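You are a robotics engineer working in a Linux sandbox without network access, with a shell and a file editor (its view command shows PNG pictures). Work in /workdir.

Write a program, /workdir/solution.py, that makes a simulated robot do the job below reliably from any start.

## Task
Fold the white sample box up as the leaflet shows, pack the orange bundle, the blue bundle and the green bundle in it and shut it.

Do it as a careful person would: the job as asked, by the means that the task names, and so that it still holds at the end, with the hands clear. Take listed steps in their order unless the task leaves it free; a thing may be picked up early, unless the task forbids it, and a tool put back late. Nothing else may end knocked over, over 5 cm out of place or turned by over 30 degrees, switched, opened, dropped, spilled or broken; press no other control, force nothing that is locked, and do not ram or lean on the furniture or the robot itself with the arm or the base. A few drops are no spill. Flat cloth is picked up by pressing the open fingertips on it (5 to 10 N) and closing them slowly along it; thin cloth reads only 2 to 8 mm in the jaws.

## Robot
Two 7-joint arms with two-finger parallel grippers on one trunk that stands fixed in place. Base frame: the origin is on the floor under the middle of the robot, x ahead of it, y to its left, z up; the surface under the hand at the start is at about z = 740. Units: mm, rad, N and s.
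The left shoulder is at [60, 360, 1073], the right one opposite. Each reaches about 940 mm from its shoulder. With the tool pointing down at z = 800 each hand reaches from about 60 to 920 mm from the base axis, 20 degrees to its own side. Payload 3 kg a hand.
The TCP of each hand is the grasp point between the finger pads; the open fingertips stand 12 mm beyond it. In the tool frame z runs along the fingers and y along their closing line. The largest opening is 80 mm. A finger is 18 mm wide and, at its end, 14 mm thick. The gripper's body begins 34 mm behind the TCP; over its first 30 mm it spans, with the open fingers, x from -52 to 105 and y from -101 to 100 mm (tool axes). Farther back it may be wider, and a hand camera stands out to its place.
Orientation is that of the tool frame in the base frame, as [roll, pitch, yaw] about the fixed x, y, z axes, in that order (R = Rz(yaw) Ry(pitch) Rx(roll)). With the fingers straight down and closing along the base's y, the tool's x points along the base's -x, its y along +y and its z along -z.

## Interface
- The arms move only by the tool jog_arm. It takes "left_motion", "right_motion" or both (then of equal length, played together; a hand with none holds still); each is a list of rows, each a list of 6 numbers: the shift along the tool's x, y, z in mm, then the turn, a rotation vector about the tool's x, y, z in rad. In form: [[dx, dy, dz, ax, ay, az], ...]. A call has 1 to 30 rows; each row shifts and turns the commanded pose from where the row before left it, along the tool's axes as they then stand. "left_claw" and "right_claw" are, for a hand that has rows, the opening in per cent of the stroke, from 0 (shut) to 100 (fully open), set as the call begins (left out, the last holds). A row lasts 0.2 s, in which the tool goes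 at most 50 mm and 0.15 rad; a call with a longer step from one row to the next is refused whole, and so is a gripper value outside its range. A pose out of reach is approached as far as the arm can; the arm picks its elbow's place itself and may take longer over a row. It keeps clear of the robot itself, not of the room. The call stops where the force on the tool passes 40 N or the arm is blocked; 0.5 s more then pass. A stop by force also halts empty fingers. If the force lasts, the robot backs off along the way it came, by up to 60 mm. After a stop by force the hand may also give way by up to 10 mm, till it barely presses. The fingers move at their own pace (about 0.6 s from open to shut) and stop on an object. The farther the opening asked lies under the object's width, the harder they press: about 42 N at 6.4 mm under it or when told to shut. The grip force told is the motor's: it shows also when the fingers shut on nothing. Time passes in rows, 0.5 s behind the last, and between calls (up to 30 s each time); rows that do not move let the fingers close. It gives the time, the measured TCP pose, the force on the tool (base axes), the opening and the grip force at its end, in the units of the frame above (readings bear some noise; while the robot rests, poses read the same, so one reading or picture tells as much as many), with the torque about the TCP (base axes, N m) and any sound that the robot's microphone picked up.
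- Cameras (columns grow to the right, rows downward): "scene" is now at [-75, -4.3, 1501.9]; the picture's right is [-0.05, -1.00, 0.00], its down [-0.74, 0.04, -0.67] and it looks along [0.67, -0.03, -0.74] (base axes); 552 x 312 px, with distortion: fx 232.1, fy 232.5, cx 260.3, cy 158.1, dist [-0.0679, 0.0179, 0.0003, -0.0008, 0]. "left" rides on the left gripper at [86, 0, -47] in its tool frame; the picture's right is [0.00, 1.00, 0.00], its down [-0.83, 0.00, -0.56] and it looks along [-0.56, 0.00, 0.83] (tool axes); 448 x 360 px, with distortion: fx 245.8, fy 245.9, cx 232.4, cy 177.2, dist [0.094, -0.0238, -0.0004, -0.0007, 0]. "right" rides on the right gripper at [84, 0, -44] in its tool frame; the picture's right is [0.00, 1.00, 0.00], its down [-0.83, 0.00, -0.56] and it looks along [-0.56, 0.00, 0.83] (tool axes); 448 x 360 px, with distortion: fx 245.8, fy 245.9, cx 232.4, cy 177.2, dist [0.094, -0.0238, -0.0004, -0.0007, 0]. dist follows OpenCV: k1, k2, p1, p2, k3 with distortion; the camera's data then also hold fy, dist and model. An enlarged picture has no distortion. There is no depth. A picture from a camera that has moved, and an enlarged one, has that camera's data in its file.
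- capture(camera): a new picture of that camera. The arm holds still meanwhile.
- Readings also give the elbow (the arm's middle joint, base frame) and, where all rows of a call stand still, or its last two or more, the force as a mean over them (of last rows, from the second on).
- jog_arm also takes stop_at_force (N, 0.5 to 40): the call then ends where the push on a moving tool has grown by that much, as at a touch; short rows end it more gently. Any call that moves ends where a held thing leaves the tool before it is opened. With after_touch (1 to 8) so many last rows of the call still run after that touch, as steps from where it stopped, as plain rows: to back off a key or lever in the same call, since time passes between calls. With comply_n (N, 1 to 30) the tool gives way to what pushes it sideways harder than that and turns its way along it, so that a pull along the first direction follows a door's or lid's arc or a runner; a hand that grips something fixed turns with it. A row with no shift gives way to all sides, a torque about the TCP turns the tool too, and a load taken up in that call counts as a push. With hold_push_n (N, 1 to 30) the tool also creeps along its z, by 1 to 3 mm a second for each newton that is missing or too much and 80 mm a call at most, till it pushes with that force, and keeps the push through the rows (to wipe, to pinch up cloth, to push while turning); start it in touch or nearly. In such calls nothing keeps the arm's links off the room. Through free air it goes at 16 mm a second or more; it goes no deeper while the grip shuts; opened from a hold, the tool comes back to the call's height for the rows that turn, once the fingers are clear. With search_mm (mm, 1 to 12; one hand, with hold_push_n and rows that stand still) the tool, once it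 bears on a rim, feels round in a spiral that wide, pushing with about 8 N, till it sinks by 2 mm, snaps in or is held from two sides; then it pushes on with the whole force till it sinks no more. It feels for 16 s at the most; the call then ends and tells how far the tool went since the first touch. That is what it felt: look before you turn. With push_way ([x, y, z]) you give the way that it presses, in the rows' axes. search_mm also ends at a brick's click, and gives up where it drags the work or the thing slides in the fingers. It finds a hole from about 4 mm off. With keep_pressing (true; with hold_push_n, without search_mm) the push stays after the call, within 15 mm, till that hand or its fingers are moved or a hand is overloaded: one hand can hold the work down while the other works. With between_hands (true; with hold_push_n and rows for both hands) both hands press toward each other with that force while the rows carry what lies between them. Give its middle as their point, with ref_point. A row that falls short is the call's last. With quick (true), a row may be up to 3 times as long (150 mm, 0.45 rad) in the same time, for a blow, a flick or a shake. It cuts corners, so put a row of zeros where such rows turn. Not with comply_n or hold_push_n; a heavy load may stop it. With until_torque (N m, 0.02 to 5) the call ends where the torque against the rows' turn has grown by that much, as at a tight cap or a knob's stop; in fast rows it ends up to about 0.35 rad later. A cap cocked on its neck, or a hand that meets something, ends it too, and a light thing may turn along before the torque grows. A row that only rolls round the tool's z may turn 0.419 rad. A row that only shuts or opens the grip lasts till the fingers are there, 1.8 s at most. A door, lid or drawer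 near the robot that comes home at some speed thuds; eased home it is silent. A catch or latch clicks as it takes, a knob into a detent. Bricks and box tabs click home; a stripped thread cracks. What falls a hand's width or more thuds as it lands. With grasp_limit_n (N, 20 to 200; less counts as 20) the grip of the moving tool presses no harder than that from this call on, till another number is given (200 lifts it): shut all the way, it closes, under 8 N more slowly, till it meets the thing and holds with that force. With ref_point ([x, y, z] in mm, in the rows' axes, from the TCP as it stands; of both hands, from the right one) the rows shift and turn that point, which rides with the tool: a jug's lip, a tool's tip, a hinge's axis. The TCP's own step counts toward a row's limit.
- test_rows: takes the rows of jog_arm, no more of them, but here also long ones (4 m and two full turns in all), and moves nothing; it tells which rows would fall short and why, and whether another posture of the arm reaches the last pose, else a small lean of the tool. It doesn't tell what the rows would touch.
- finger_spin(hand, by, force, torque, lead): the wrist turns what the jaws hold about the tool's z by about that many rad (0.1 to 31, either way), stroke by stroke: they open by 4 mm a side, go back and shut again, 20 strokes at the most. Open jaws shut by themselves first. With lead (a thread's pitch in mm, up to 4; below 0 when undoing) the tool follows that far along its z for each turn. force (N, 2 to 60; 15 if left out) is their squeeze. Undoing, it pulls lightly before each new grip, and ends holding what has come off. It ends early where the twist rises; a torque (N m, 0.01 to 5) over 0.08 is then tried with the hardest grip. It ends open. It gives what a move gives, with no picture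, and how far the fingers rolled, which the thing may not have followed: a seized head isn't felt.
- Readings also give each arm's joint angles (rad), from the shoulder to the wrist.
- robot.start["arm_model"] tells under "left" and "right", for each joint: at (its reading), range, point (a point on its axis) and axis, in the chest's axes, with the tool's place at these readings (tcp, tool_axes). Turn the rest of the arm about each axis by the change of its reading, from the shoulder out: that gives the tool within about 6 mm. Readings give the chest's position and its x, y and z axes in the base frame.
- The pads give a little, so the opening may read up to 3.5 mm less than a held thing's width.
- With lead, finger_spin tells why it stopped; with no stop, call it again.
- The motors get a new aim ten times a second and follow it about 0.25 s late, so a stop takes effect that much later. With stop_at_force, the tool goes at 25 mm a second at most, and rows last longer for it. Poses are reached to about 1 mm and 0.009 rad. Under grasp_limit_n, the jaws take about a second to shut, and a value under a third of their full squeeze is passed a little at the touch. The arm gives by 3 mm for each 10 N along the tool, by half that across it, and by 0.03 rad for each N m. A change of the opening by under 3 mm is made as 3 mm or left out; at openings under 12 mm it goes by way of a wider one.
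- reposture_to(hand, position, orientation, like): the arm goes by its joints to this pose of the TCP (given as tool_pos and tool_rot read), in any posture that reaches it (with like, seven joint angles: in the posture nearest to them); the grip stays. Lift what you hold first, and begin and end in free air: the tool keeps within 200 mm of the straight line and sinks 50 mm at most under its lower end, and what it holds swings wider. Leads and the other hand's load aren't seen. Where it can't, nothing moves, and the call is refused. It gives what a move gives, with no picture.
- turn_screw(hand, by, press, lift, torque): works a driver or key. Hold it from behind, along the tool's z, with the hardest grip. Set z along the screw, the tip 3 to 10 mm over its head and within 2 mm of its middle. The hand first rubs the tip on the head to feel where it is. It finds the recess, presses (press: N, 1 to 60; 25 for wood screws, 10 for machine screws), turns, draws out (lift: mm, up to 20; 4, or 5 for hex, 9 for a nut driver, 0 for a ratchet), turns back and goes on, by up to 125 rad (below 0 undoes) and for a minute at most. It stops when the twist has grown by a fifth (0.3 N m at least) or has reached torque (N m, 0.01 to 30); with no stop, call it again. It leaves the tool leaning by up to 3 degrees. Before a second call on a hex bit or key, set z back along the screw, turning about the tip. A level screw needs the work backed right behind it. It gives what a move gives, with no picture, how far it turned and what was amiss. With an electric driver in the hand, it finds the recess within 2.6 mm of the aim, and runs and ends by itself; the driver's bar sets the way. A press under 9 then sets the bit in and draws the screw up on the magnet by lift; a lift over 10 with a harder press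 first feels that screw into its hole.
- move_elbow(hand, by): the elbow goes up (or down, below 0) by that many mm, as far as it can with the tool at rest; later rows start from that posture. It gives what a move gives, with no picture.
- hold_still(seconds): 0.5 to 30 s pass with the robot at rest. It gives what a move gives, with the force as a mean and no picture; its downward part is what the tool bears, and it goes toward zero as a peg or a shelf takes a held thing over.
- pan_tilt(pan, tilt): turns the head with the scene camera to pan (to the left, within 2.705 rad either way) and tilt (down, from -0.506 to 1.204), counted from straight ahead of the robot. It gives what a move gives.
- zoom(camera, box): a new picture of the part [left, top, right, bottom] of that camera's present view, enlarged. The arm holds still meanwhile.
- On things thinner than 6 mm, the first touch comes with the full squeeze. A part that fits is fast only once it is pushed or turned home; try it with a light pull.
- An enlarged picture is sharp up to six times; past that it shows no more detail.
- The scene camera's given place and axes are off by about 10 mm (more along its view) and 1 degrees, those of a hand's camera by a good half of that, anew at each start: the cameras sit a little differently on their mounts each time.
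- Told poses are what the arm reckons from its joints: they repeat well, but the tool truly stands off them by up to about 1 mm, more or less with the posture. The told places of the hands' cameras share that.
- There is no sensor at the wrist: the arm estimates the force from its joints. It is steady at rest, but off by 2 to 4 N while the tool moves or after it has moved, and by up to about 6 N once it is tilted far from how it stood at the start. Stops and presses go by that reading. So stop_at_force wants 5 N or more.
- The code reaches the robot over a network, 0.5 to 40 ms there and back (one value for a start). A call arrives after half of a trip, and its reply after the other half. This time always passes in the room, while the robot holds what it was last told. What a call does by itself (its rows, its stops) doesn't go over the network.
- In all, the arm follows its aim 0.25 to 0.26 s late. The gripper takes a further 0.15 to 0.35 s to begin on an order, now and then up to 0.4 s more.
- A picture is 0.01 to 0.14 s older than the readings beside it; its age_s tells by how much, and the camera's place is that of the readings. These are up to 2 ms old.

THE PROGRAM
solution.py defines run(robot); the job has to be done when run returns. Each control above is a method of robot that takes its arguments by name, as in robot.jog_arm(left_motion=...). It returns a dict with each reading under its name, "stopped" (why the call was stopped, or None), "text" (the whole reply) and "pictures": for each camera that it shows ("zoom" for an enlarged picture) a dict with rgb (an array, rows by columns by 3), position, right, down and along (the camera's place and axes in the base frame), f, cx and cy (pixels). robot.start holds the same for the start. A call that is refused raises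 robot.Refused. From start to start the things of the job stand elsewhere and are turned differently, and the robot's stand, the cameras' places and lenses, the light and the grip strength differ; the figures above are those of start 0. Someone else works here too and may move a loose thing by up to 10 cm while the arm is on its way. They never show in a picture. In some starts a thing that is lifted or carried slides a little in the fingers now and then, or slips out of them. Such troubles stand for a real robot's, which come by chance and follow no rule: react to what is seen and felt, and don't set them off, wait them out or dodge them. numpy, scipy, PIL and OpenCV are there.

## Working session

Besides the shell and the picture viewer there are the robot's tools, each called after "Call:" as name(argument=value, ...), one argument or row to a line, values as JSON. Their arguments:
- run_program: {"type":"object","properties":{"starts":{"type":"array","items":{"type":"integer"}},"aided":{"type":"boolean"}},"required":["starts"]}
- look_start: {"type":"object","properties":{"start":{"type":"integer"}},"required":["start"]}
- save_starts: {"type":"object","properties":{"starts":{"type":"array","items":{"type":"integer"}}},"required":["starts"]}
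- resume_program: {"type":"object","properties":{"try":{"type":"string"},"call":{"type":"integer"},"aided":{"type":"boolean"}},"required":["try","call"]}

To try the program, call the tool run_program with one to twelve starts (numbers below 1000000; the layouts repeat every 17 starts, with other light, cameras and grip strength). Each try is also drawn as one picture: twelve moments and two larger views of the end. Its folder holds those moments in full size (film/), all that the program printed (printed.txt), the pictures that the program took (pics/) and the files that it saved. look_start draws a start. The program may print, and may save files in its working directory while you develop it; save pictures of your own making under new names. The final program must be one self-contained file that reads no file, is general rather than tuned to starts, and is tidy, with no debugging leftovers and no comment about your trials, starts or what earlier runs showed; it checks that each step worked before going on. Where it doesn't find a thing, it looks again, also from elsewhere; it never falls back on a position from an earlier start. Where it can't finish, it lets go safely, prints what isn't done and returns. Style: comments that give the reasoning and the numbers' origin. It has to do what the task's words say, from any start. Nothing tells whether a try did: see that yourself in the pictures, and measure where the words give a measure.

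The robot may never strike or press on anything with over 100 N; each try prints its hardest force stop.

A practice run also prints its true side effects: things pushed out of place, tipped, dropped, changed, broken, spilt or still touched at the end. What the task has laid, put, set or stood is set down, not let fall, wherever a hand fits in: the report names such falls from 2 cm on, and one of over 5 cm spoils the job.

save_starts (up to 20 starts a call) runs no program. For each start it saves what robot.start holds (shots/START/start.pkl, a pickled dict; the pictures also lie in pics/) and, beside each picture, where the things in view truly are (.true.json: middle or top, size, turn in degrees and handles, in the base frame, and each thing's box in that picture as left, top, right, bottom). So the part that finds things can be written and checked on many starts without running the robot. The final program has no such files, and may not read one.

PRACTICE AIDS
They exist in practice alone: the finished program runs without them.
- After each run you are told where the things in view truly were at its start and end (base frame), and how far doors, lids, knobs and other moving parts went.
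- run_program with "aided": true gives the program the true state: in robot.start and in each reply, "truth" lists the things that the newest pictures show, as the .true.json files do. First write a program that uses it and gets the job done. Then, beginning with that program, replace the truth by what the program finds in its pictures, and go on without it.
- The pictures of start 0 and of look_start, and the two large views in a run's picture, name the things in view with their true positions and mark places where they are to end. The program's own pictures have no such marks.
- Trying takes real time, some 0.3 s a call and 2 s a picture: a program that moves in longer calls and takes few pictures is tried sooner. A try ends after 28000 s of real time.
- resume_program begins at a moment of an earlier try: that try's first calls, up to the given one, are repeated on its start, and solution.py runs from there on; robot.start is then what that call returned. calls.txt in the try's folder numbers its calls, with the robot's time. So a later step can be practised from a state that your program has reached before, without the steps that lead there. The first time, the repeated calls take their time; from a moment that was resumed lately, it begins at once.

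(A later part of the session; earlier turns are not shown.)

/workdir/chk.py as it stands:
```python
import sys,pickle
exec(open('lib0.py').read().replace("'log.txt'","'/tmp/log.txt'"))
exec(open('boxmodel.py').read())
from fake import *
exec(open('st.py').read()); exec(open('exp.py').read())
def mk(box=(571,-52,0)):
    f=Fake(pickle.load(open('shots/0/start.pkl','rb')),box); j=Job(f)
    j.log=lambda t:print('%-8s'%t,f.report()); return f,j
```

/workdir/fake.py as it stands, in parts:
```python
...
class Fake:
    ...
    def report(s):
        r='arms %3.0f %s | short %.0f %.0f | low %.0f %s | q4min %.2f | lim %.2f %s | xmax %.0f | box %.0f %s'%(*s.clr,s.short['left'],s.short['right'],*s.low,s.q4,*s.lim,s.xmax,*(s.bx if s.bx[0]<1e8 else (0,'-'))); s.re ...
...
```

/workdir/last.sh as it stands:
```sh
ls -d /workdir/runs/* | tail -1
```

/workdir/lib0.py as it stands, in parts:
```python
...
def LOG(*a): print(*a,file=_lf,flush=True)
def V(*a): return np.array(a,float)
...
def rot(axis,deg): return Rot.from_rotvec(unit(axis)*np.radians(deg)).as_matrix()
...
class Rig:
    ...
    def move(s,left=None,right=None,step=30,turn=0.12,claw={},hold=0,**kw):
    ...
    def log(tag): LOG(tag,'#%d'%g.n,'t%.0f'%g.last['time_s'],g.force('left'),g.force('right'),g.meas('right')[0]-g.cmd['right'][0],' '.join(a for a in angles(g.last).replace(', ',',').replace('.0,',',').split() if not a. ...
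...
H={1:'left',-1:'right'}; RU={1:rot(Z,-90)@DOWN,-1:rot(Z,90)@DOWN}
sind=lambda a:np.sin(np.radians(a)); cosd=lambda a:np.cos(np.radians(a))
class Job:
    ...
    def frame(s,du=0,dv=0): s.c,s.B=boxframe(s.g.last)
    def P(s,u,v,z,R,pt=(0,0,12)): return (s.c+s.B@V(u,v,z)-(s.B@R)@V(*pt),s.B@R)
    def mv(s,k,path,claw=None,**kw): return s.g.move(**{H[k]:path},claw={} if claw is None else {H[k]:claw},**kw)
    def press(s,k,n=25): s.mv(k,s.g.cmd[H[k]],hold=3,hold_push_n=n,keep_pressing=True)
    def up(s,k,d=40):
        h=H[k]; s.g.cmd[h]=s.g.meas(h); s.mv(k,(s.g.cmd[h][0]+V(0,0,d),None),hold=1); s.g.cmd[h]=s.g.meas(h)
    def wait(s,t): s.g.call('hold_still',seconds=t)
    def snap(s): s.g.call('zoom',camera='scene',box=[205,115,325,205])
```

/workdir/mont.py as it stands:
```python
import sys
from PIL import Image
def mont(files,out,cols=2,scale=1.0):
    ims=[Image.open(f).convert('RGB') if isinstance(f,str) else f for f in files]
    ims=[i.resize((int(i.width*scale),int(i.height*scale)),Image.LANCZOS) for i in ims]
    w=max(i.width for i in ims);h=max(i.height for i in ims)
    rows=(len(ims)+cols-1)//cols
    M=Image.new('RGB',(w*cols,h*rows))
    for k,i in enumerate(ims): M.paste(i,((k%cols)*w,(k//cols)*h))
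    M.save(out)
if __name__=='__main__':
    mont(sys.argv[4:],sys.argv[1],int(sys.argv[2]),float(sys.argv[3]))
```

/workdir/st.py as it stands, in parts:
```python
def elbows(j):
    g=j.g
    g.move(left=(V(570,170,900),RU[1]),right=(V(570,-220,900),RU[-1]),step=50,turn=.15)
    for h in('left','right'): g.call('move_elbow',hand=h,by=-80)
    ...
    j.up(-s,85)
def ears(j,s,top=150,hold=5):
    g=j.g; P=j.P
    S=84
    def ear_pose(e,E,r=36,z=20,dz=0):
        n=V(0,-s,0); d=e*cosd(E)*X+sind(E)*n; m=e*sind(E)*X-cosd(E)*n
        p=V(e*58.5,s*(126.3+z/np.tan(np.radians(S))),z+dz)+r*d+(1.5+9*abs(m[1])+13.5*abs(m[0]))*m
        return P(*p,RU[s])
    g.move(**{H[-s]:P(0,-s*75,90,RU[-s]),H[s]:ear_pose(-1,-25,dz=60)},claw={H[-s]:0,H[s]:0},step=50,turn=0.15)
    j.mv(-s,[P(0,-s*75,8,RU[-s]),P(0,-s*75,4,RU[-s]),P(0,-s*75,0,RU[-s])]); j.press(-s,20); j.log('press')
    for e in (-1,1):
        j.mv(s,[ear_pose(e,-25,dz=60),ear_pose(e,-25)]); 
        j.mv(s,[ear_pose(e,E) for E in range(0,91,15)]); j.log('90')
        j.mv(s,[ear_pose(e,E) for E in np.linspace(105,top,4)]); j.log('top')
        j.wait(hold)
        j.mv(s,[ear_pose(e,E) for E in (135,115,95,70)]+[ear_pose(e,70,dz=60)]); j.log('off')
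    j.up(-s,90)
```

View /workdir/v/a.png

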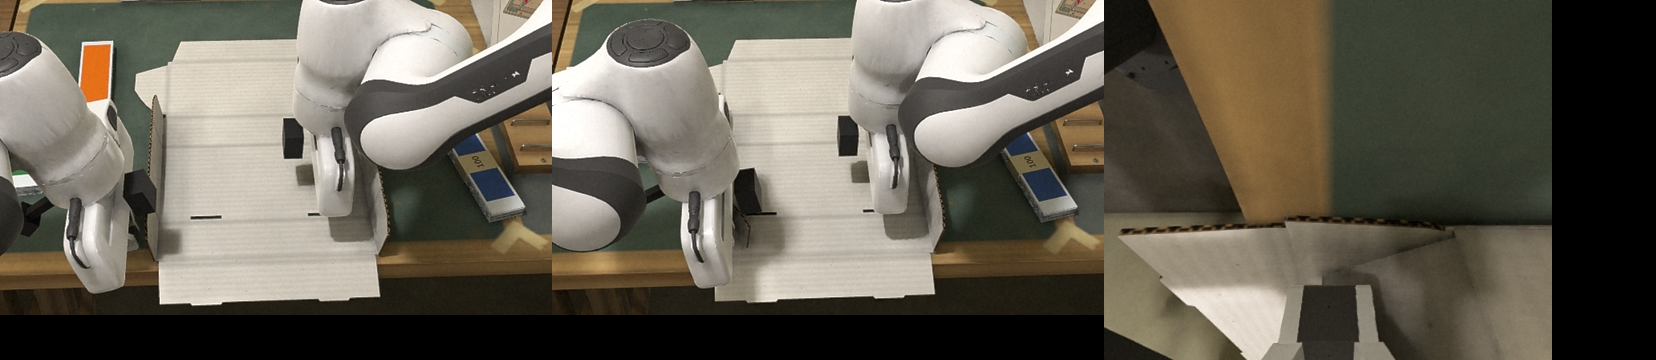

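```bash
cd /workdir
python3 - <<'EOF'
s=open('st.py').read()
s=s[:s.index('def ears')]
s+='''def ears(j,s,top=150,hold=5,gap=6):
    g=j.g; P=j.P
    S=82
    w=V(0,s*cosd(S),sind(S)); n=V(0,-s*sind(S),cosd(S))
    def fork(e,E,r=44,h=28,dz=0):
        d=e*cosd(E)*X+sind(E)*n
        R=np.column_stack([-d,np.cross(w,d),-w])
        return P(*(V(e*58.5,s*126.3,1.5)+(h+dz)*w+r*d),R)
    g.move(**{H[-s]:P(0,-s*75,90,RU[-s]),H[s]:P(0,s*150,110,RU[s])},claw={H[-s]:0,H[s]:35},step=50,turn=0.15)
    j.mv(-s,[P(0,-s*75,8,RU[-s]),P(0,-s*75,4,RU[-s]),P(0,-s*75,0,RU[-s])]); j.press(-s,20); j.log('press')
    for e in (-1,1):
        j.mv(s,[fork(e,0,dz=55),fork(e,0)],claw=35,turn=.15); 
        j.mv(s,fork(e,0),claw=gap/.8,hold=3); j.log('in')
        j.mv(s,[fork(e,E) for E in np.arange(7.5,46,7.5)],turn=.15); j.log('45')
        j.mv(s,[fork(e,E) for E in np.arange(52.5,91,7.5)],turn=.15); j.log('90')
        j.mv(s,[fork(e,E) for E in np.linspace(97.5,top,8)],turn=.15); j.log('top')
        j.wait(hold)
        j.mv(s,[fork(e,E) for E in np.linspace(top,82,10)[1:]],turn=.15); j.log('back')
        j.mv(s,[fork(e,82)]*3+[fork(e,82,dz=55)],claw=30); j.log('off')
    j.up(-s,90)
'''
open('st.py','w').write(s)
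EOF
cat > exp.py <<'EOF'
def run(robot):
    j=Job(robot)
    ears(j,1); ears(j,-1,top=160)
    j.g.move(left=j.P(0,250,150,RU[1]),right=j.P(0,-250,150,RU[-1]),step=50); j.snap(); j.log('end')
EOF
python3 -c "
exec(open('chk.py').read())
f,j=mk(); elbows(j); f.report(); ears(j,1); ears(j,-1)"; cat lib0.py st.py exp.py > solution.py
```

```text
press    arms 117 black/black | short 0 0 | low 43 rbody | q4min 2.03 | lim 0.71 r2 | xmax 679 | box 0 -
in       arms  87 body/l6 | short 0 0 | low 43 rbody | q4min 2.03 | lim 0.64 l2 | xmax 679 | box 0 -
45       arms  56 body/black | short 0 0 | low 43 rbody | q4min 2.03 | lim 0.64 l2 | xmax 679 | box 0 -
90       arms  57 body/black | short 0 0 | low 43 rbody | q4min 2.03 | lim 0.65 l2 | xmax 679 | box 0 -
top      arms  65 body/black | short 0 0 | low 43 rbody | q4min 2.03 | lim 0.68 l2 | xmax 679 | box 0 -
back     arms  74 black/black | short 0 0 | low 43 rbody | q4min 2.03 | lim 0.66 l2 | xmax 679 | box 0 -
off      arms  83 black/black | short 0 0 | low 43 rbody | q4min 2.03 | lim 0.66 l2 | xmax 679 | box 0 -
in       arms  71 body/l6 | short 0 0 | low 43 rbody | q4min 1.67 | lim 0.64 l2 | xmax 727 | box 0 -
45       arms  56 body/black | short 0 0 | low 43 rbody | q4min 1.65 | lim 0.57 l2 | xmax 745 | box 0 -
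90       arms  57 body/black | short 0 0 | low 43 rbody | q4min 1.66 | lim 0.54 l2 | xmax 749 | box 0 -
top      arms  65 body/black | short 0 0 | low 43 rbody | q4min 1.77 | lim 0.52 l2 | xmax 731 | box 0 -
back     arms  74 black/black | short 0 0 | low 43 rbody | q4min 1.72 | lim 0.52 l2 | xmax 743 | box 0 -
off      arms  83 black/black | short 0 0 | low 43 rbody | q4min 1.72 | lim 0.54 l2 | xmax 743 | box 0 -
press    arms  87 black/black | short 0 0 | low 43 lbody | q4min 1.77 | lim 0.59 l2 | xmax 743 | box 0 -
in       arms  87 l6/body | short 0 0 | low 43 lbody | q4min 1.84 | lim 0.53 r4 | xmax 679 | box 0 -
45       arms  56 black/body | short 0 0 | low 43 lbody | q4min 1.84 | lim 0.59 l2 | xmax 679 | box 0 -
90       arms  57 black/body | short 0 0 | low 43 lbody | q4min 1.84 | lim 0.59 l2 | xmax 679 | box 0 -
top      arms  65 black/body | short 0 0 | low 43 lbody | q4min 1.84 | lim 0.59 l2 | xmax 679 | box 0 -
back     arms  74 black/black | short 0 0 | low 43 lbody | q4min 1.84 | lim 0.59 l2 | xmax 679 | box 0 -
off      arms  83 black/black | short 0 0 | low 43 lbody | q4min 1.84 | lim 0.59 l2 | xmax 679 | box 0 -
in       arms  71 l6/body | short 0 0 | low 43 lbody | q4min 1.81 | lim 0.59 l2 | xmax 728 | box 0 -
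45       arms  56 black/body | short 0 0 | low 43 lbody | q4min 1.80 | lim 0.59 l2 | xmax 745 | box 0 -
90       arms  57 black/body | short 0 0 | low 43 lbody | q4min 1.83 | lim 0.59 l2 | xmax 749 | box 0 -
top      arms  65 black/body | short 0 0 | low 43 lbody | q4min 1.84 | lim 0.56 r2 | xmax 731 | box 0 -
back     arms  74 black/black | short 0 0 | low 43 lbody | q4min 1.84 | lim 0.57 r2 | xmax 743 | box 0 -
off      arms  83 black/black | short 0 0 | low 43 lbody | q4min 1.84 | lim 0.59 l2 | xmax 743 | box 0 -
```

Call:
resume_program(
  try="013_start0",
  call=22,
  aided=true,
)

```text
start 0: the program ran to its end; ended at 159 s after 42 calls; force stops 0; side effects: none; picture: runs/019_start0/film.png
truly, at the start (base frame, mm): white sample box middle [571.0, -52.0, 741.0], turned -90.0 degrees; orange bundle middle [721.0, 168.0, 748.0], turned 3.0 degrees; white sample box inside top [573.0, -52.0, 743.0], turned -90.0 degrees; blue bundle middle [612.0, -315.0, 748.0], turned 14.0 degrees; green bundle middle [671.0, 251.0, 748.0], turned 5.0 degrees; black thumb nut middle [650.0, 358.0, 747.0], turned -90.0 degrees; white sample box right front ear middle [484.0, -205.0, 741.0], turned to -0.0 degrees (shut 90.0, open 0.0); black thumb nut middle [720.0, 358.0, 747.0], turned -90.0 degrees; white sample box right side middle [571.0, -205.0, 741.0], turned to 0.0 degrees (shut 90.0, open 0.0); clamp bar middle [720.0, 415.0, 744.0], turned 0.0 degrees; scrap tray middle [540.0, 460.0, 752.0], turned -90.0 degrees; black thumb nut middle [790.0, 358.0, 747.0], turned -90.0 degrees; wire staple middle [600.0, -405.0, 757.0], turned -90.0 degrees; white sample box right back ear middle [659.0, -205.0, 741.0], turned to 0.0 degrees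 (shut 90.0, open 0.0); white sample box front wall middle [483.0, -52.0, 741.0], turned to -0.0 degrees (shut 90.0, open 0.0); wire staple middle [645.0, -405.0, 757.0], turned -90.0 degrees
truly, at the end (base frame, mm): white sample box middle [573.0, -43.0, 741.0], turned -91.0 degrees; orange bundle middle [721.0, 168.0, 748.0], turned 3.0 degrees; white sample box inside top [574.0, -43.0, 743.0], turned -91.0 degrees; blue bundle middle [612.0, -315.0, 748.0], turned 14.0 degrees; green bundle middle [671.0, 251.0, 748.0], turned 5.0 degrees; white sample box left side middle [574.0, 88.0, 768.0], turned to 82.1 degrees (shut 90.0, open 0.0); wire staple middle [600.0, -405.0, 757.0], turned -90.0 degrees; white sample box right side middle [571.0, -179.0, 766.0], turned to 68.9 degrees (shut 90.0, open 0.0); wire staple middle [645.0, -405.0, 757.0], turned -90.0 degrees; white sample box left front ear middle [512.0, 59.0, 772.0], turned to 82.9 degrees (shut 90.0, open 0.0); white sample box left back ear middle [636.0, 58.0, 772.0], turned to 81.6 degrees (shut 90.0, open 0.0); white sample box right back ear middle [630.0, -152.0, 777.0], turned to 88.4 degrees (shut 90.0, open 0.0); white sample box right front ear middle [511.0, -151.0, 777.0], turned to 86.8 degrees (shut 90.0, open 0.0); wire staple middle [690.0, -405.0, 757.0], turned -90.0 degrees; black thumb nut middle [650.0, 358.0, 747.0], turned -90.0 degrees; white sample box left lid wing middle [748.0, 97.0, 742.0], turned to 0.0 degrees (shut 90.0, open 0.0)
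truly, parts that move: white sample box right front ear turns from 90 (shut) to 0 (open) degrees: -0 at the start, -6.9 to 147.7 on the way, 86.8 at the end; white sample box right side turns from 90 (shut) to 0 (open) degrees: 0 at the start, 0 to 81.4 on the way, 68.9 at the end; white sample box right back ear turns from 90 (shut) to 0 (open) degrees: 0 at the start, -4.6 to 150.9 on the way, 88.4 at the end; white sample box front wall turns from 90 (shut) to 0 (open) degrees: -0 at the start, -0 to -0 on the way, 0 at the end; white sample box left front ear turns from 90 (shut) to 0 (open) degrees: -0.9 at the start, -0.9 to 147 on the way, 82.9 at the end; white sample box left side turns from 90 (shut) to 0 (open) degrees: 81.4 at the start, 75.3 to 87.5 on the way, 82.1 at the end; white sample box back wall turns from 90 (shut) to 0 (open) degrees: -0 at the start, -0 to -0 on the way, 0 at the end; white sample box wall top turns from 90 (shut) to 0 (open) degrees: -0 at the start, -0 to -0 on the way, -0 at the end
```

```bash
cd /workdir && cat $(sh last.sh)/log.txt; python3 mont.py v/a.png 3 1 $(sh last.sh)/pics/*.png
```

```text
press #3 t64 [-2.1  1.1  1.1] [-5.2 -3.1 21.8] [0.2 0.3 3.3] LB=-0.9 LF=-0.9 LS=81.3 RB=-0.9 RF=-0.9 RS=81.4 box=([572,-52,741.0],-90,0)
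in #5 t68 [-1.7  1.   2. ] [-4.1 -2.3 19.1] [0.3 0.4 3.3] LF=-0.7 LS=81.3 RB=-0.9 RF=-0.9 RS=81.4 box=([572,-51,741.0],-90,0)
45 #6 t70 [-2.9  0.   3.1] [-4.1 -2.4 19.4] [0.4 0.5 3.3] LB=-0.9 LF=43.2 LS=83.8 RB=-0.9 RF=-0.9 RS=81.4 box=([572,-51,741.0],-90,0)
90 #7 t72 [-3.9  0.7  0. ] [-3.5 -1.9 19. ] [0.4 0.5 3.3] LB=-0.9 LF=88.6 LS=83.1 RB=-0.9 RF=-0.9 RS=81.4 box=([572,-51,741.0],-90,0)
top #8 t74 [-2.5  0.1  2.4] [-3.3 -1.2 18.8] [0.5 0.5 3.3] LB=-0.9 LF=147.0 LS=77.3 RB=-0.9 RF=-0.9 RS=81.4 box=([572,-51,741.0],-90,0)
back #10 t82 [-2.4 -0.6  2.5] [-4.1 -0.1 20.8] [0.7 0.6 3.3] LB=-0.9 LF=83.8 LS=76.9 RB=-0.9 RF=-0.9 RS=81.4 box=([573,-51,741.0],-90,0)
off #11 t84 [-2.4 -0.3 -0.3] [-4.5 -1.1 20.9] [0.7 0.6 3.3] LB=-0.9 LF=83.4 LS=76.9 RB=-0.9 RF=-0.9 RS=81.4 box=([573,-51,741.0],-90,0)
in #13 t89 [-1.9  1.4  0.8] [-3.6  0.  18.7] [1.  0.8 3.4] LB=2.5 LS=77.3 RB=-0.9 RF=-0.9 RS=81.4 box=([573,-51,741.0],-90,0)
45 #14 t91 [-0.8  1.1  0.5] [-1.5  0.1 20.4] [1.  0.8 3.4] LB=41.2 LF=83.4 LS=84.1 RB=-0.9 RF=-0.9 RS=81.4 box=([573,-51,741.0],-90,0)
90 #15 t92 [-0.3  1.3  1.1] [-1.1  0.8 20.1] [1.  0.8 3.4] LB=87.9 LF=83.4 LS=82.8 RB=-0.9 RF=-0.9 RS=81.4 box=([573,-51,741.0],-90,0)
top #16 t95 [-0.2 -1.1  1.7] [-1.6 -0.6 20.7] [1.  0.8 3.4] LB=146.6 LF=83.4 LS=76.5 RB=-0.9 RF=-0.9 RS=81.4 box=([573,-51,741.0],-90,0)
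back #18 t103 [-2.3  0.6  1.2] [-1.5  0.2 20.5] [1.1 0.9 3.4] LB=81.9 LF=83.4 LS=75.3 RB=-0.9 RF=-0.9 RS=81.3 box=([573,-51,741.0],-90,0)
off #19 t105 [-0.9  1.4  1.3] [-0.9  0.5 19.5] [1.1 0.9 3.4] LB=81.9 LF=83.4 LS=75.3 RB=-0.9 RF=-0.9 RS=81.3 box=([573,-51,741.0],-90,0)
press #23 t110 [-8.7  3.4 21.2] [-1.3  0.5 -0.5] [ 0.  -0.4  0.6] LB=81.9 LF=83.4 LS=87.4 RB=-0.9 RF=-0.9 RS=81.2 box=([572,-39,741.0],-90,0)
in #25 t115 [-7.9  2.6 19.2] [ 0.4  3.3 -0.4] [-1.1  0.2  0.5] LB=81.9 LF=83.4 LS=87.3 RF=-6.9 RS=72.2 box=([572,-40,741.0],-90,0)
45 #26 t117 [-5.3  1.2 20.5] [-3.6  2.5  4.6] [-1.2  1.   2.3] LB=81.8 LF=83.4 LS=87.3 RB=-0.9 RF=34.1 RS=77.6 box=([574,-40,741.0],-89,0)
STOP stopped in row 6 (right hand): the held thing left the tool; the commanded pose is now the measured one
90 #27 t119 [-5.2  1.3 20.3] [-0.7 -1.3 -0.5] [0. 0. 0.] LB=81.7 LF=83.5 LS=87.2 RB=-0.9 RF=83.0 RS=74.6 box=([574,-40,741.0],-89,0)
top #28 t123 [-2.2 -3.  20.4] [-5.9 10.5 -0.6] [-2.9  5.3  1.2] LB=81.6 LF=83.2 LS=87.3 RB=-0.9 RF=147.7 RS=65.4 box=([575,-42,741.0],-90,0)
STOP stopped in row 5 (right hand): the held thing left the tool; the commanded pose is now the measured one
back #30 t130 [-4.1 -2.7 21.9] [-0.1  1.8 -0.8] [0. 0. 0.] LB=81.7 LF=83.1 LS=87.4 RB=-0.9 RF=138.1 RS=73.3 box=([574,-43,741.0],-90,0)
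off #31 t134 [-3.1 -4.1 20.6] [-0.8  1.5 -2.8] [ 0.   0.2 -0.7] LB=81.7 LF=83.1 LS=87.4 RB=-0.9 RF=86.8 RS=69.3 box=([574,-43,741.0],-90,0)
in #33 t139 [-3.5 -3.2 20.4] [-0.3  3.6  0.3] [ 0.1 -0.3  0.6] LB=81.6 LF=83.0 LS=87.5 RB=-4.6 RS=73.4 box=([574,-43,741.0],-90,0)
45 #34 t140 [-3.8 -2.8 20.8] [2.4 1.4 1.9] [1.4 0.2 1.7] LB=81.6 LF=83.0 LS=87.5 RB=39.1 RF=86.8 RS=77.9 box=([574,-43,741.0],-90,0)
90 #35 t142 [-3.9 -3.2 20.6] [ 0.3  2.4 -0.9] [ 0.8 -0.8  0.5] LB=81.6 LF=83.0 LS=87.5 RB=89.2 RF=86.8 RS=78.5 box=([574,-43,741.0],-90,0)
top #36 t146 [-5.6 -3.4 21.3] [ 5.9 15.4  1. ] [1.5 3.9 1.7] LB=81.6 LF=82.9 LS=87.5 RB=150.8 RF=86.8 RS=66.5 box=([572,-44,741.0],-91,0)
STOP stopped in row 5 (right hand): the held thing left the tool; the commanded pose is now the measured one
back #38 t152 [-4.3 -2.9 19.7] [-1.5  2.3  1.4] [0. 0. 0.] LB=81.6 LF=82.9 LS=87.5 RB=143.0 RF=86.8 RS=72.0 box=([573,-43,741.0],-91,0)
off #39 t156 [-4.6 -3.7 20.7] [-0.8  3.5 -1. ] [ 0.9 -0.2 -1. ] LB=81.6 LF=82.9 LS=87.5 RB=88.5 RF=86.8 RS=68.9 box=([573,-43,741.0],-91,0)
end #42 t159 [-3.1  0.2  1.8] [-1.7  0.   0.2] [ 1.1  0.3 -1.3] LB=81.6 LF=82.9 LS=82.1 RB=88.4 RF=86.8 RS=68.9 box=([573,-43,741.0],-91,0)
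```

```bash
cd /workdir
sed -n '40,45p' runs/019_start0/calls.txt
python3 - <<'EOF'
s=open('st.py').read()
s=s.replace("g.move(**{H[-s]:P(0,-s*75,90,RU[-s]),H[s]:P(0,s*150,110,RU[s])},claw={H[-s]:0,H[s]:35},step=50,turn=0.15)","g.move(**{H[-s]:P(178,-s*60,90,RU[-s]),H[s]:P(0,s*150,110,RU[s])},claw={H[-s]:70,H[s]:35},step=50,turn=0.15)")
s=s.replace("j.mv(-s,[P(0,-s*75,8,RU[-s]),P(0,-s*75,4,RU[-s]),P(0,-s*75,0,RU[-s])])","j.mv(-s,[P(178,-s*60,z,RU[-s]) for z in(8,4,0)])")
s+='''def front(j,o=40):
    g=j.g; P=j.P; v=-45
    R=lambda l:rot(Y,-l)@RU[-1]
    C=lambda u,z:P(u,v,z,R(45),(0,-o/2-13.5,12))
    A=lambda z,l,o=o,u=-63.4:P(u,v,z,R(l),(0,o/2,12))
    g.move(left=P(99,25,90,RU[1]),right=C(-205,90),claw={'left':100,'right':o/.8},step=50,turn=.15)
    g.move(left=[P(99,25,z,RU[1]) for z in(8,4,0)],right=C(-205,-16)); j.press(1); j.log('press')
    j.mv(-1,C(-158,-16),step=15); j.log('under')
    for u,z in((-156,18),(-139,53.5),(-107.5,80),(-67,88),(-45,87),(-25,80)):
        j.mv(-1,C(u,z),step=12); j.log('C%d'%u)
    j.snap(); j.up(1,100); j.log('free')
    for l in(30,15,0): j.mv(-1,A(42,l)); j.log('l%d'%l)
    j.mv(-1,A(34,0)); j.log('34')
    j.mv(-1,A(28,0,26),claw=26/.8,step=3,hold=2); j.log('o26')
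    j.mv(-1,A(18,0,16),claw=16/.8,step=3,hold=2); j.log('o16')
    r=j.mv(-1,A(18,0,10),claw=0,step=1,hold=4,grasp_limit_n=20); j.log('shut'); LOG(r['right_opening'],r['right_finger_force'],r.get('sound'),r['text'][:100],list(r))
    j.mv(-1,[A(18,0,10)]*3+[A(100,0,10)],claw=50); j.log('off'); j.snap()
'''
open('st.py','w').write(s)
EOF
cat > exp.py <<'EOF'
def run(robot):
    j=Job(robot)
    ears(j,-1,top=155); j.frame(); front(j)
EOF
python3 -c "
exec(open('chk.py').read())
f,j=mk(); elbows(j); f.report(); j.log=lambda t:t in('press','in','45','90','top') and print(t,f.report()); ears(j,-1);  j.log=lambda t:print(t,f.report()); 
import builtins
_L=LOG; LOG=lambda *a:0
front(j)" | cut -c1-100; cat lib0.py st.py exp.py > solution.py
```

```text
40 102.6 s jog_arm
41 104.6 s jog_arm
42 105.9 s jog_arm
43 107.3 s jog_arm
44 108.9 s jog_arm
45 110.2 s jog_arm
press arms 126 bulge/black | short 0 0 | low 43 lbody | q4min 0.93 | lim 0.31 l2 | xmax 857 | box 0 
in arms 101 bulge/nub | short 0 0 | low 43 lbody | q4min 0.93 | lim 0.31 l2 | xmax 857 | box 0 -
45 arms  90 bulge/nub | short 0 0 | low 43 lbody | q4min 0.93 | lim 0.31 l2 | xmax 857 | box 0 -
90 arms  88 bulge/nub | short 0 0 | low 43 lbody | q4min 0.93 | lim 0.31 l2 | xmax 857 | box 0 -
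top arms 104 bulge/nub | short 0 0 | low 43 lbody | q4min 0.93 | lim 0.31 l2 | xmax 857 | box 0 -
in arms  68 bulge/nub | short 0 0 | low 43 lbody | q4min 0.93 | lim 0.31 l2 | xmax 857 | box 0 -
45 arms  59 bulge/nub | short 0 0 | low 43 lbody | q4min 0.93 | lim 0.31 l2 | xmax 857 | box 0 -
90 arms  71 bulge/nub | short 0 0 | low 43 lbody | q4min 0.93 | lim 0.31 l2 | xmax 857 | box 0 -
top arms  59 bulge/nub | short 0 0 | low 43 lbody | q4min 0.93 | lim 0.31 l2 | xmax 857 | box 0 -
press arms  61 bulge/nub | short 0 0 | low -74 rbody | q4min 0.93 | lim 0.23 r4 | xmax 857 | box 0 -
under arms 155 body/body | short 0 0 | low -74 rbody | q4min 1.32 | lim 0.39 r4 | xmax 778 | box 0 -
C-156 arms 153 nub/body | short 0 0 | low -63 rbody | q4min 1.32 | lim 0.41 r4 | xmax 778 | box 0 -
C-139 arms 123 bulge/body | short 0 0 | low -31 rbody | q4min 1.32 | lim 0.40 r4 | xmax 778 | box 0 
C-107 arms  91 bulge/body | short 0 0 | low 2 rbody | q4min 1.32 | lim 0.41 r4 | xmax 778 | box 0 -
C-67 arms  65 bulge/body | short 0 0 | low 24 rbody | q4min 1.32 | lim 0.45 l2 | xmax 778 | box 0 -
C-45 arms  57 bulge/body | short 0 0 | low 29 rbody | q4min 1.32 | lim 0.45 l2 | xmax 778 | box 0 -
C-25 arms  43 nub/body | short 0 0 | low 22 rbody | q4min 1.32 | lim 0.45 l2 | xmax 778 | box 0 -
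free arms  40 nub/body | short 0 0 | low 22 rbody | q4min 1.35 | lim 0.49 l2 | xmax 778 | box 0 -
l30 arms  33 body/body | short 0 0 | low 29 rbody | q4min 1.39 | lim 0.60 l2 | xmax 778 | box 0 -
l15 arms  23 body/nub | short 0 0 | low 52 rbody | q4min 1.39 | lim 0.60 l2 | xmax 778 | box 0 -
l0 arms  17 bulge/l6 | short 0 0 | low 73 rbody | q4min 1.39 | lim 0.60 l2 | xmax 778 | box 0 -
34 arms  18 bulge/l6 | short 0 0 | low 77 rbody | q4min 1.39 | lim 0.60 l2 | xmax 778 | box 0 -
o26 arms  19 bulge/l6 | short 0 0 | low 71 rbody | q4min 1.39 | lim 0.60 l2 | xmax 778 | box 0 -
o16 arms  21 body/nub | short 0 0 | low 61 rbody | q4min 1.39 | lim 0.60 l2 | xmax 778 | box 0 -
shut arms  22 body/nub | short 0 0 | low 61 rbody | q4min 1.39 | lim 0.60 l2 | xmax 778 | box 0 -
off arms  14 nub/nub | short 0 0 | low 61 rbody | q4min 1.39 | lim 0.60 l2 | xmax 778 | box 0 -
```

```bash
cd /workdir && sed -i "s/j.snap(); j.up(1,100); j.log('free')/j.snap(); j.up(1,70); j.mv(1,P(99,170,120,RU[1]),step=50); j.log('free')/" st.py && cat lib0.py st.py exp.py > solution.py
```

```text
(no output)
```

Call:
resume_program(
  try="019_start0",
  call=42,
  aided=true,
)

```text
start 0: the program ran to its end; ended at 185 s after 42 calls; force stops 2, the hardest at 45 N; side effects: sample box front is still touched; sample box inner is still touched; picture: runs/020_start0/film.png
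truly, at the start (base frame, mm): white sample box middle [571.0, -52.0, 741.0], turned -90.0 degrees; orange bundle middle [721.0, 168.0, 748.0], turned 3.0 degrees; white sample box inside top [573.0, -52.0, 743.0], turned -90.0 degrees; blue bundle middle [612.0, -315.0, 748.0], turned 14.0 degrees; green bundle middle [671.0, 251.0, 748.0], turned 5.0 degrees; black thumb nut middle [650.0, 358.0, 747.0], turned -90.0 degrees; white sample box right front ear middle [484.0, -205.0, 741.0], turned to -0.0 degrees (shut 90.0, open 0.0); black thumb nut middle [720.0, 358.0, 747.0], turned -90.0 degrees; white sample box right side middle [571.0, -205.0, 741.0], turned to 0.0 degrees (shut 90.0, open 0.0); clamp bar middle [720.0, 415.0, 744.0], turned 0.0 degrees; scrap tray middle [540.0, 460.0, 752.0], turned -90.0 degrees; black thumb nut middle [790.0, 358.0, 747.0], turned -90.0 degrees; wire staple middle [600.0, -405.0, 757.0], turned -90.0 degrees; white sample box right back ear middle [659.0, -205.0, 741.0], turned to 0.0 degrees (shut 90.0, open 0.0); white sample box front wall middle [483.0, -52.0, 741.0], turned to -0.0 degrees (shut 90.0, open 0.0); wire staple middle [645.0, -405.0, 757.0], turned -90.0 degrees
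truly, at the end (base frame, mm): white sample box middle [566.0, -54.0, 796.0], turned -91.0 degrees; orange bundle middle [721.0, 168.0, 748.0], turned 3.0 degrees; white sample box inside top [568.0, -54.0, 797.0], turned -91.0 degrees; blue bundle middle [612.0, -315.0, 748.0], turned 14.0 degrees; green bundle middle [671.0, 251.0, 748.0], turned 5.0 degrees; white sample box inner wall middle [524.0, -54.0, 845.0], turned to 5.5 degrees (shut 90.0, open 0.0); white sample box front wall middle [501.0, -53.0, 838.0], turned to 64.7 degrees (shut 90.0, open 0.0); white sample box wall top middle [500.0, -53.0, 862.0], turned to 130.3 degrees (shut 90.0, open 0.0); white sample box right front ear middle [540.0, -179.0, 833.0], turned to 151.2 degrees (shut 90.0, open 0.0); white sample box left back ear middle [637.0, 57.0, 816.0], turned to 81.9 degrees (shut 90.0, open 0.0); white sample box right side middle [570.0, -192.0, 819.0], turned to 64.2 degrees (shut 90.0, open 0.0); white sample box left side middle [574.0, 84.0, 819.0], turned to 64.2 degrees (shut 90.0, open 0.0); white sample box left lid wing middle [738.0, 85.0, 759.0], turned to 0.1 degrees (shut 90.0, open 0.0); white sample box left front ear middle [544.0, 71.0, 833.0], turned to 151.2 degrees (shut 90.0, open 0.0); white sample box back wall middle [652.0, -55.0, 775.0], turned to 2.5 degrees (shut 90.0, open 0.0); white sample box lid middle [733.0, -57.0, 759.0], turned to 2.0 degrees (shut 90.0, open 0.0)
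truly, parts that move: white sample box right front ear turns from 90 (shut) to 0 (open) degrees: -0 at the start, -0.9 to 171.4 on the way, 151.2 at the end; white sample box right side turns from 90 (shut) to 0 (open) degrees: 0 at the start, 0 to 84.6 on the way, 64.2 at the end; white sample box right back ear turns from 90 (shut) to 0 (open) degrees: 0 at the start, -0.9 to 150.3 on the way, 84.3 at the end; white sample box front wall turns from 90 (shut) to 0 (open) degrees: -0 at the start, -0 to 109.1 on the way, 64.7 at the end; white sample box left front ear turns from 90 (shut) to 0 (open) degrees: -0.9 at the start, -0.9 to 171.4 on the way, 151.2 at the end; white sample box left side turns from 90 (shut) to 0 (open) degrees: 81.4 at the start, 63.3 to 84.1 on the way, 64.2 at the end; white sample box back wall turns from 90 (shut) to 0 (open) degrees: -0 at the start, -0 to 5.1 on the way, 2.5 at the end; white sample box wall top turns from 90 (shut) to 0 (open) degrees: -0 at the start, -0.2 to 149 on the way, 130.3 at the end
```

```bash
cd /workdir && cat $(sh last.sh)/log.txt; python3 mont.py v/a.png 3 1 $(sh last.sh)/pics/*.png
```

```text
press #3 t110 [-9.   5.5 20.4] [-0.6  1.5  0.4] [-0.5 -0.1  0.2] LB=81.9 LS=75.3 RB=-0.9 RF=-0.9 RS=81.3 box=([573,-52,742.0],-90,0)
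in #5 t116 [-5.   2.6 19.4] [ 0.6  1.2 -0.3] [-1.1  0.1  1.2] LB=81.9 RB=-0.9 RF=0.8 RS=81.3 box=([573,-52,742.0],-90,0)
45 #6 t117 [-4.9  2.1 19.1] [-2.4  0.3  0.4] [-0.4 -0.1  0.7] BW=0.4 LB=81.9 RB=-0.9 RF=41.7 RS=84.6 box=([573,-52,742.0],-90,0)
90 #7 t119 [-4.7  1.7 19. ] [-1.6  0.  -1.5] [-0.7 -1.   0.7] LB=81.9 RB=-0.9 RF=86.6 RS=82.1 box=([573,-52,742.0],-90,0)
top #8 t121 [-5.3  3.1 20. ] [-1.9  2.9  1.5] [-0.8 -1.   1.3] LB=81.9 RB=-0.9 RF=148.3 RS=74.4 box=([573,-52,742.0],-90,0)
back #10 t129 [-5.   2.6 19.5] [-0.4  2.  -0.5] [-0.3 -0.9  0.7] LB=81.9 LW=0.1 RB=-0.9 RF=82.5 RS=76.4 box=([573,-52,742.0],-90,0)
off #11 t131 [-4.8  2.7 19.2] [-1.6  1.6 -1.9] [-0.3 -1.1  1. ] LB=81.9 LW=0.1 RB=-0.9 RF=82.3 RS=76.4 box=([573,-52,742.0],-90,0)
in #13 t136 [-4.8  2.5 19.3] [-0.5  1.9 -0.3] [-0.6 -1.   0.2] LB=81.9 LS=75.3 LW=0.1 RB=3.2 RF=82.3 RS=77.3 box=([573,-52,742.0],-90,0)
45 #14 t138 [-4.8  1.9 18.8] [ 0.3  0.4 -1.8] [-0.2 -1.  -0.2] LB=81.9 LS=75.3 LW=0.1 RB=42.7 RF=82.3 RS=83.6 box=([573,-52,742.0],-90,0)
90 #15 t140 [-4.5  2.5 18.8] [ 0.6  1.5 -0.4] [-0.4 -1.5  0.2] LB=81.9 LS=75.3 LW=0.1 RB=89.2 RF=82.3 RS=82.9 box=([573,-52,742.0],-90,0)
top #16 t142 [-4.5  3.  18.8] [-0.7  4.8  1. ] [-0.3 -1.4  1.1] LB=81.9 LW=0.1 RB=150.3 RF=82.3 RS=74.2 box=([573,-52,742.0],-90,0)
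back #18 t150 [-4.8  2.  18.9] [-0.8  1.7 -0.5] [-0.8 -1.5  0.2] LB=81.9 LS=75.3 LW=0.1 RB=84.6 RF=82.3 RS=75.0 box=([573,-52,742.0],-90,0)
off #19 t153 [-5.9  3.  20.7] [-1.6  0.6 -1.2] [ 0.4 -1.3 -0.9] LB=81.9 LS=75.3 LW=0.1 RB=84.4 RF=82.3 RS=75.0 box=([573,-52,742.0],-90,0)
press #23 t160 [-7.1  4.3 24.5] [1.8 0.8 2.3] [-0.7 -1.5  1.9] LB=81.9 LF=83.4 LS=75.3 LW=0.1 RB=84.4 box=([574,-52,741.0],-90,0)
under #24 t161 [-2.   3.4 23.3] [-6.  -1.5  2.7] [-2.8 -1.9  2.1] FW=0.4 IW=-0.5 LB=81.9 LS=75.3 LW=0.1 RB=84.4 RF=82.3 WT=-0.2 box=([576,-52,742.0],-90,0)
C-156 #25 t162 [-3.2  4.4 25.1] [ 0.6  3.5 -0.4] [-0.8 -1.4  1.4] BW=2.6 FW=7.0 IW=2.9 LB=81.9 LS=75.3 LW=0.1 RB=84.4 RF=82.3 WT=3.5 box=([576,-52,744.0],-90,3)
C-139 #26 t164 [-1.6  3.7 25. ] [-3.3  2.2  1.7] [-2.  -0.8  1.7] BW=5.1 FW=16.1 IW=8.7 LB=81.9 LS=75.3 LW=0.1 RB=84.4 RF=82.3 WT=9.8 box=([577,-53,747.0],-90,5)
C-107 #27 t165 [-1.7  2.7 24.8] [-2.1  0.6  1.5] [-0.5 -0.5  2.1] BW=2.3 FW=49.0 IW=7.2 LB=81.9 LS=75.3 LW=0.1 RB=84.4 RF=82.3 WT=8.4 box=([577,-53,744.0],-90,2)
C-67 #28 t166 [-2.1  3.6 24.9] [-2.1  4.2  2.6] [-0.2 -0.5  2.3] FW=80.3 IW=5.7 LB=81.9 LS=75.3 LW=0.1 RB=84.4 RF=86.5 RS=75.0 WT=6.7 box=([577,-53,742.0],-90,0)
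C-45 #29 t167 [-2.2  3.7 24.9] [-4.1  2.1  3. ] [-0.4 -0.8  2.2] BW=0.2 FW=94.2 IW=5.6 LB=81.9 LS=75.3 LW=0.1 RB=84.4 RF=105.7 RS=74.9 WT=7.3 box=([577,-53,742.0],-90,0)
C-25 #30 t168 [-1.8  3.4 24.8] [-4.1  1.2  4.5] [-1.6 -0.6  2.7] FW=102.5 IW=11.1 LB=81.9 LS=69.5 LW=0.1 RB=84.4 RF=148.4 RS=72.5 WT=14.0 box=([577,-53,742.0],-89,0)
free #33 t171 [-1.9  0.   1.1] [-0.8  0.8  7.4] [ 0.4 -1.5  3. ] FW=103.8 IW=9.2 LB=81.9 LF=137.6 LS=66.8 LW=0.1 RB=84.4 RF=142.0 RS=68.4 WT=10.8 box=([580,-53,741.0],-89,0)
l30 #34 t172 [-1.8 -0.1  1.1] [ 0.3  1.  10.2] [ 1.6 -1.4  5. ] FW=105.7 IW=12.9 LB=81.9 LF=143.0 LS=65.6 LW=0.1 RB=84.4 RF=146.2 RS=66.8 WT=24.4 box=([580,-53,741.0],-89,0)
l15 #35 t173 [-1.9 -0.1  1.2] [ 2.9 -1.3 13.9] [ 2.7 -1.3  6.3] FW=106.2 IW=11.2 LB=81.9 LF=144.3 LS=64.6 LW=0.1 RB=84.4 RF=144.8 RS=65.3 WT=51.2 box=([580,-53,741.0],-89,0)
l0 #36 t174 [-2.   0.1  1.4] [ 2.7  0.1 12.5] [ 2.7 -1.3  6.1] FW=107.7 IW=8.5 LB=81.9 LF=162.3 LS=64.3 LW=0.1 RB=84.4 RF=162.4 RS=64.4 WT=83.3 box=([579,-54,741.0],-89,0)
34 #37 t175 [-2.   0.   1.1] [ 1.  -0.2 11.3] [ 2.3 -1.2  6.1] FW=109.1 IW=7.9 LB=81.9 LF=171.4 LS=63.3 LW=0.1 RB=84.4 RF=171.4 RS=63.4 WT=105.3 box=([579,-54,741.0],-89,0)
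STOP stopped in row 6 (right hand): the held thing left the tool; the commanded pose is now the measured one
o26 #38 t177 [-1.9  0.   1.2] [ 0.2 -0.5  1.3] [0. 0. 0.] FW=103.2 IW=6.6 LB=81.9 LF=171.1 LS=63.6 LW=0.1 RB=84.4 RF=171.1 RS=63.6 WT=118.6 box=([570,-55,741.0],-91,0)
STOP stopped in row 7 (right hand): the force on the tool passed its limit at 45 N (the readings are from after the
o16 #39 t179 [-2.   1.   1.3] [-2.  -1.5  2.9] [0. 0. 0.] FW=91.0 IW=6.3 LB=81.9 LF=167.5 LS=63.8 LW=0.1 RB=84.4 RF=167.5 RS=63.8 WT=139.9 box=([580,-55,741.0],-91,0)
STOP stopped in row 18 (right hand): the force on the tool passed its limit at 43 N (the readings are from after th
shut #40 t183 [-2.8  0.3  1.6] [-1.5 -1.9  2.2] [0. 0. 0.] FW=86.9 IW=0.6 LB=81.9 LF=165.8 LS=63.8 LW=0.1 RB=84.4 RF=165.8 RS=63.8 WT=149.0 box=([582,-55,742.0],-91,0)
13.9 18.4 None time_s: 183.3
left_tool_pos: [672.8, 118.1, 872.3]
left_tool_rot: [3.142, 0.002, 1.571]
left_wrist_f ['stopped', 'text', 'time_s', 'left_tool_pos', 'left_tool_rot', 'left_wrist_force', 'left_torque', 'left_opening', 'left_finger_force', 'left_joint angles', 'left_elbow', 'right_tool_pos', 'right_tool_rot', 'right_wrist_force', 'right_torque', 'right_opening', 'right_finger_force', 'right_joint angles', 'right_elbow', "right joints allow a turn about the tool's z of", 'chest position', 'chest axes', 'head pan, tilt', 'stops so far', 'stopped in row 18 (right hand)', 'truth', 'pictures']
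off #41 t185 [-2.   0.3  1.3] [-2.2  0.8 -0.3] [ 1.4 -0.6 -1.1] BW=2.5 FW=64.7 IW=5.5 LB=81.9 LF=151.2 LS=64.2 LW=0.1 RB=84.3 RF=151.2 RS=64.2 WT=130.3 box=([566,-54,796.0],-91,15)
```

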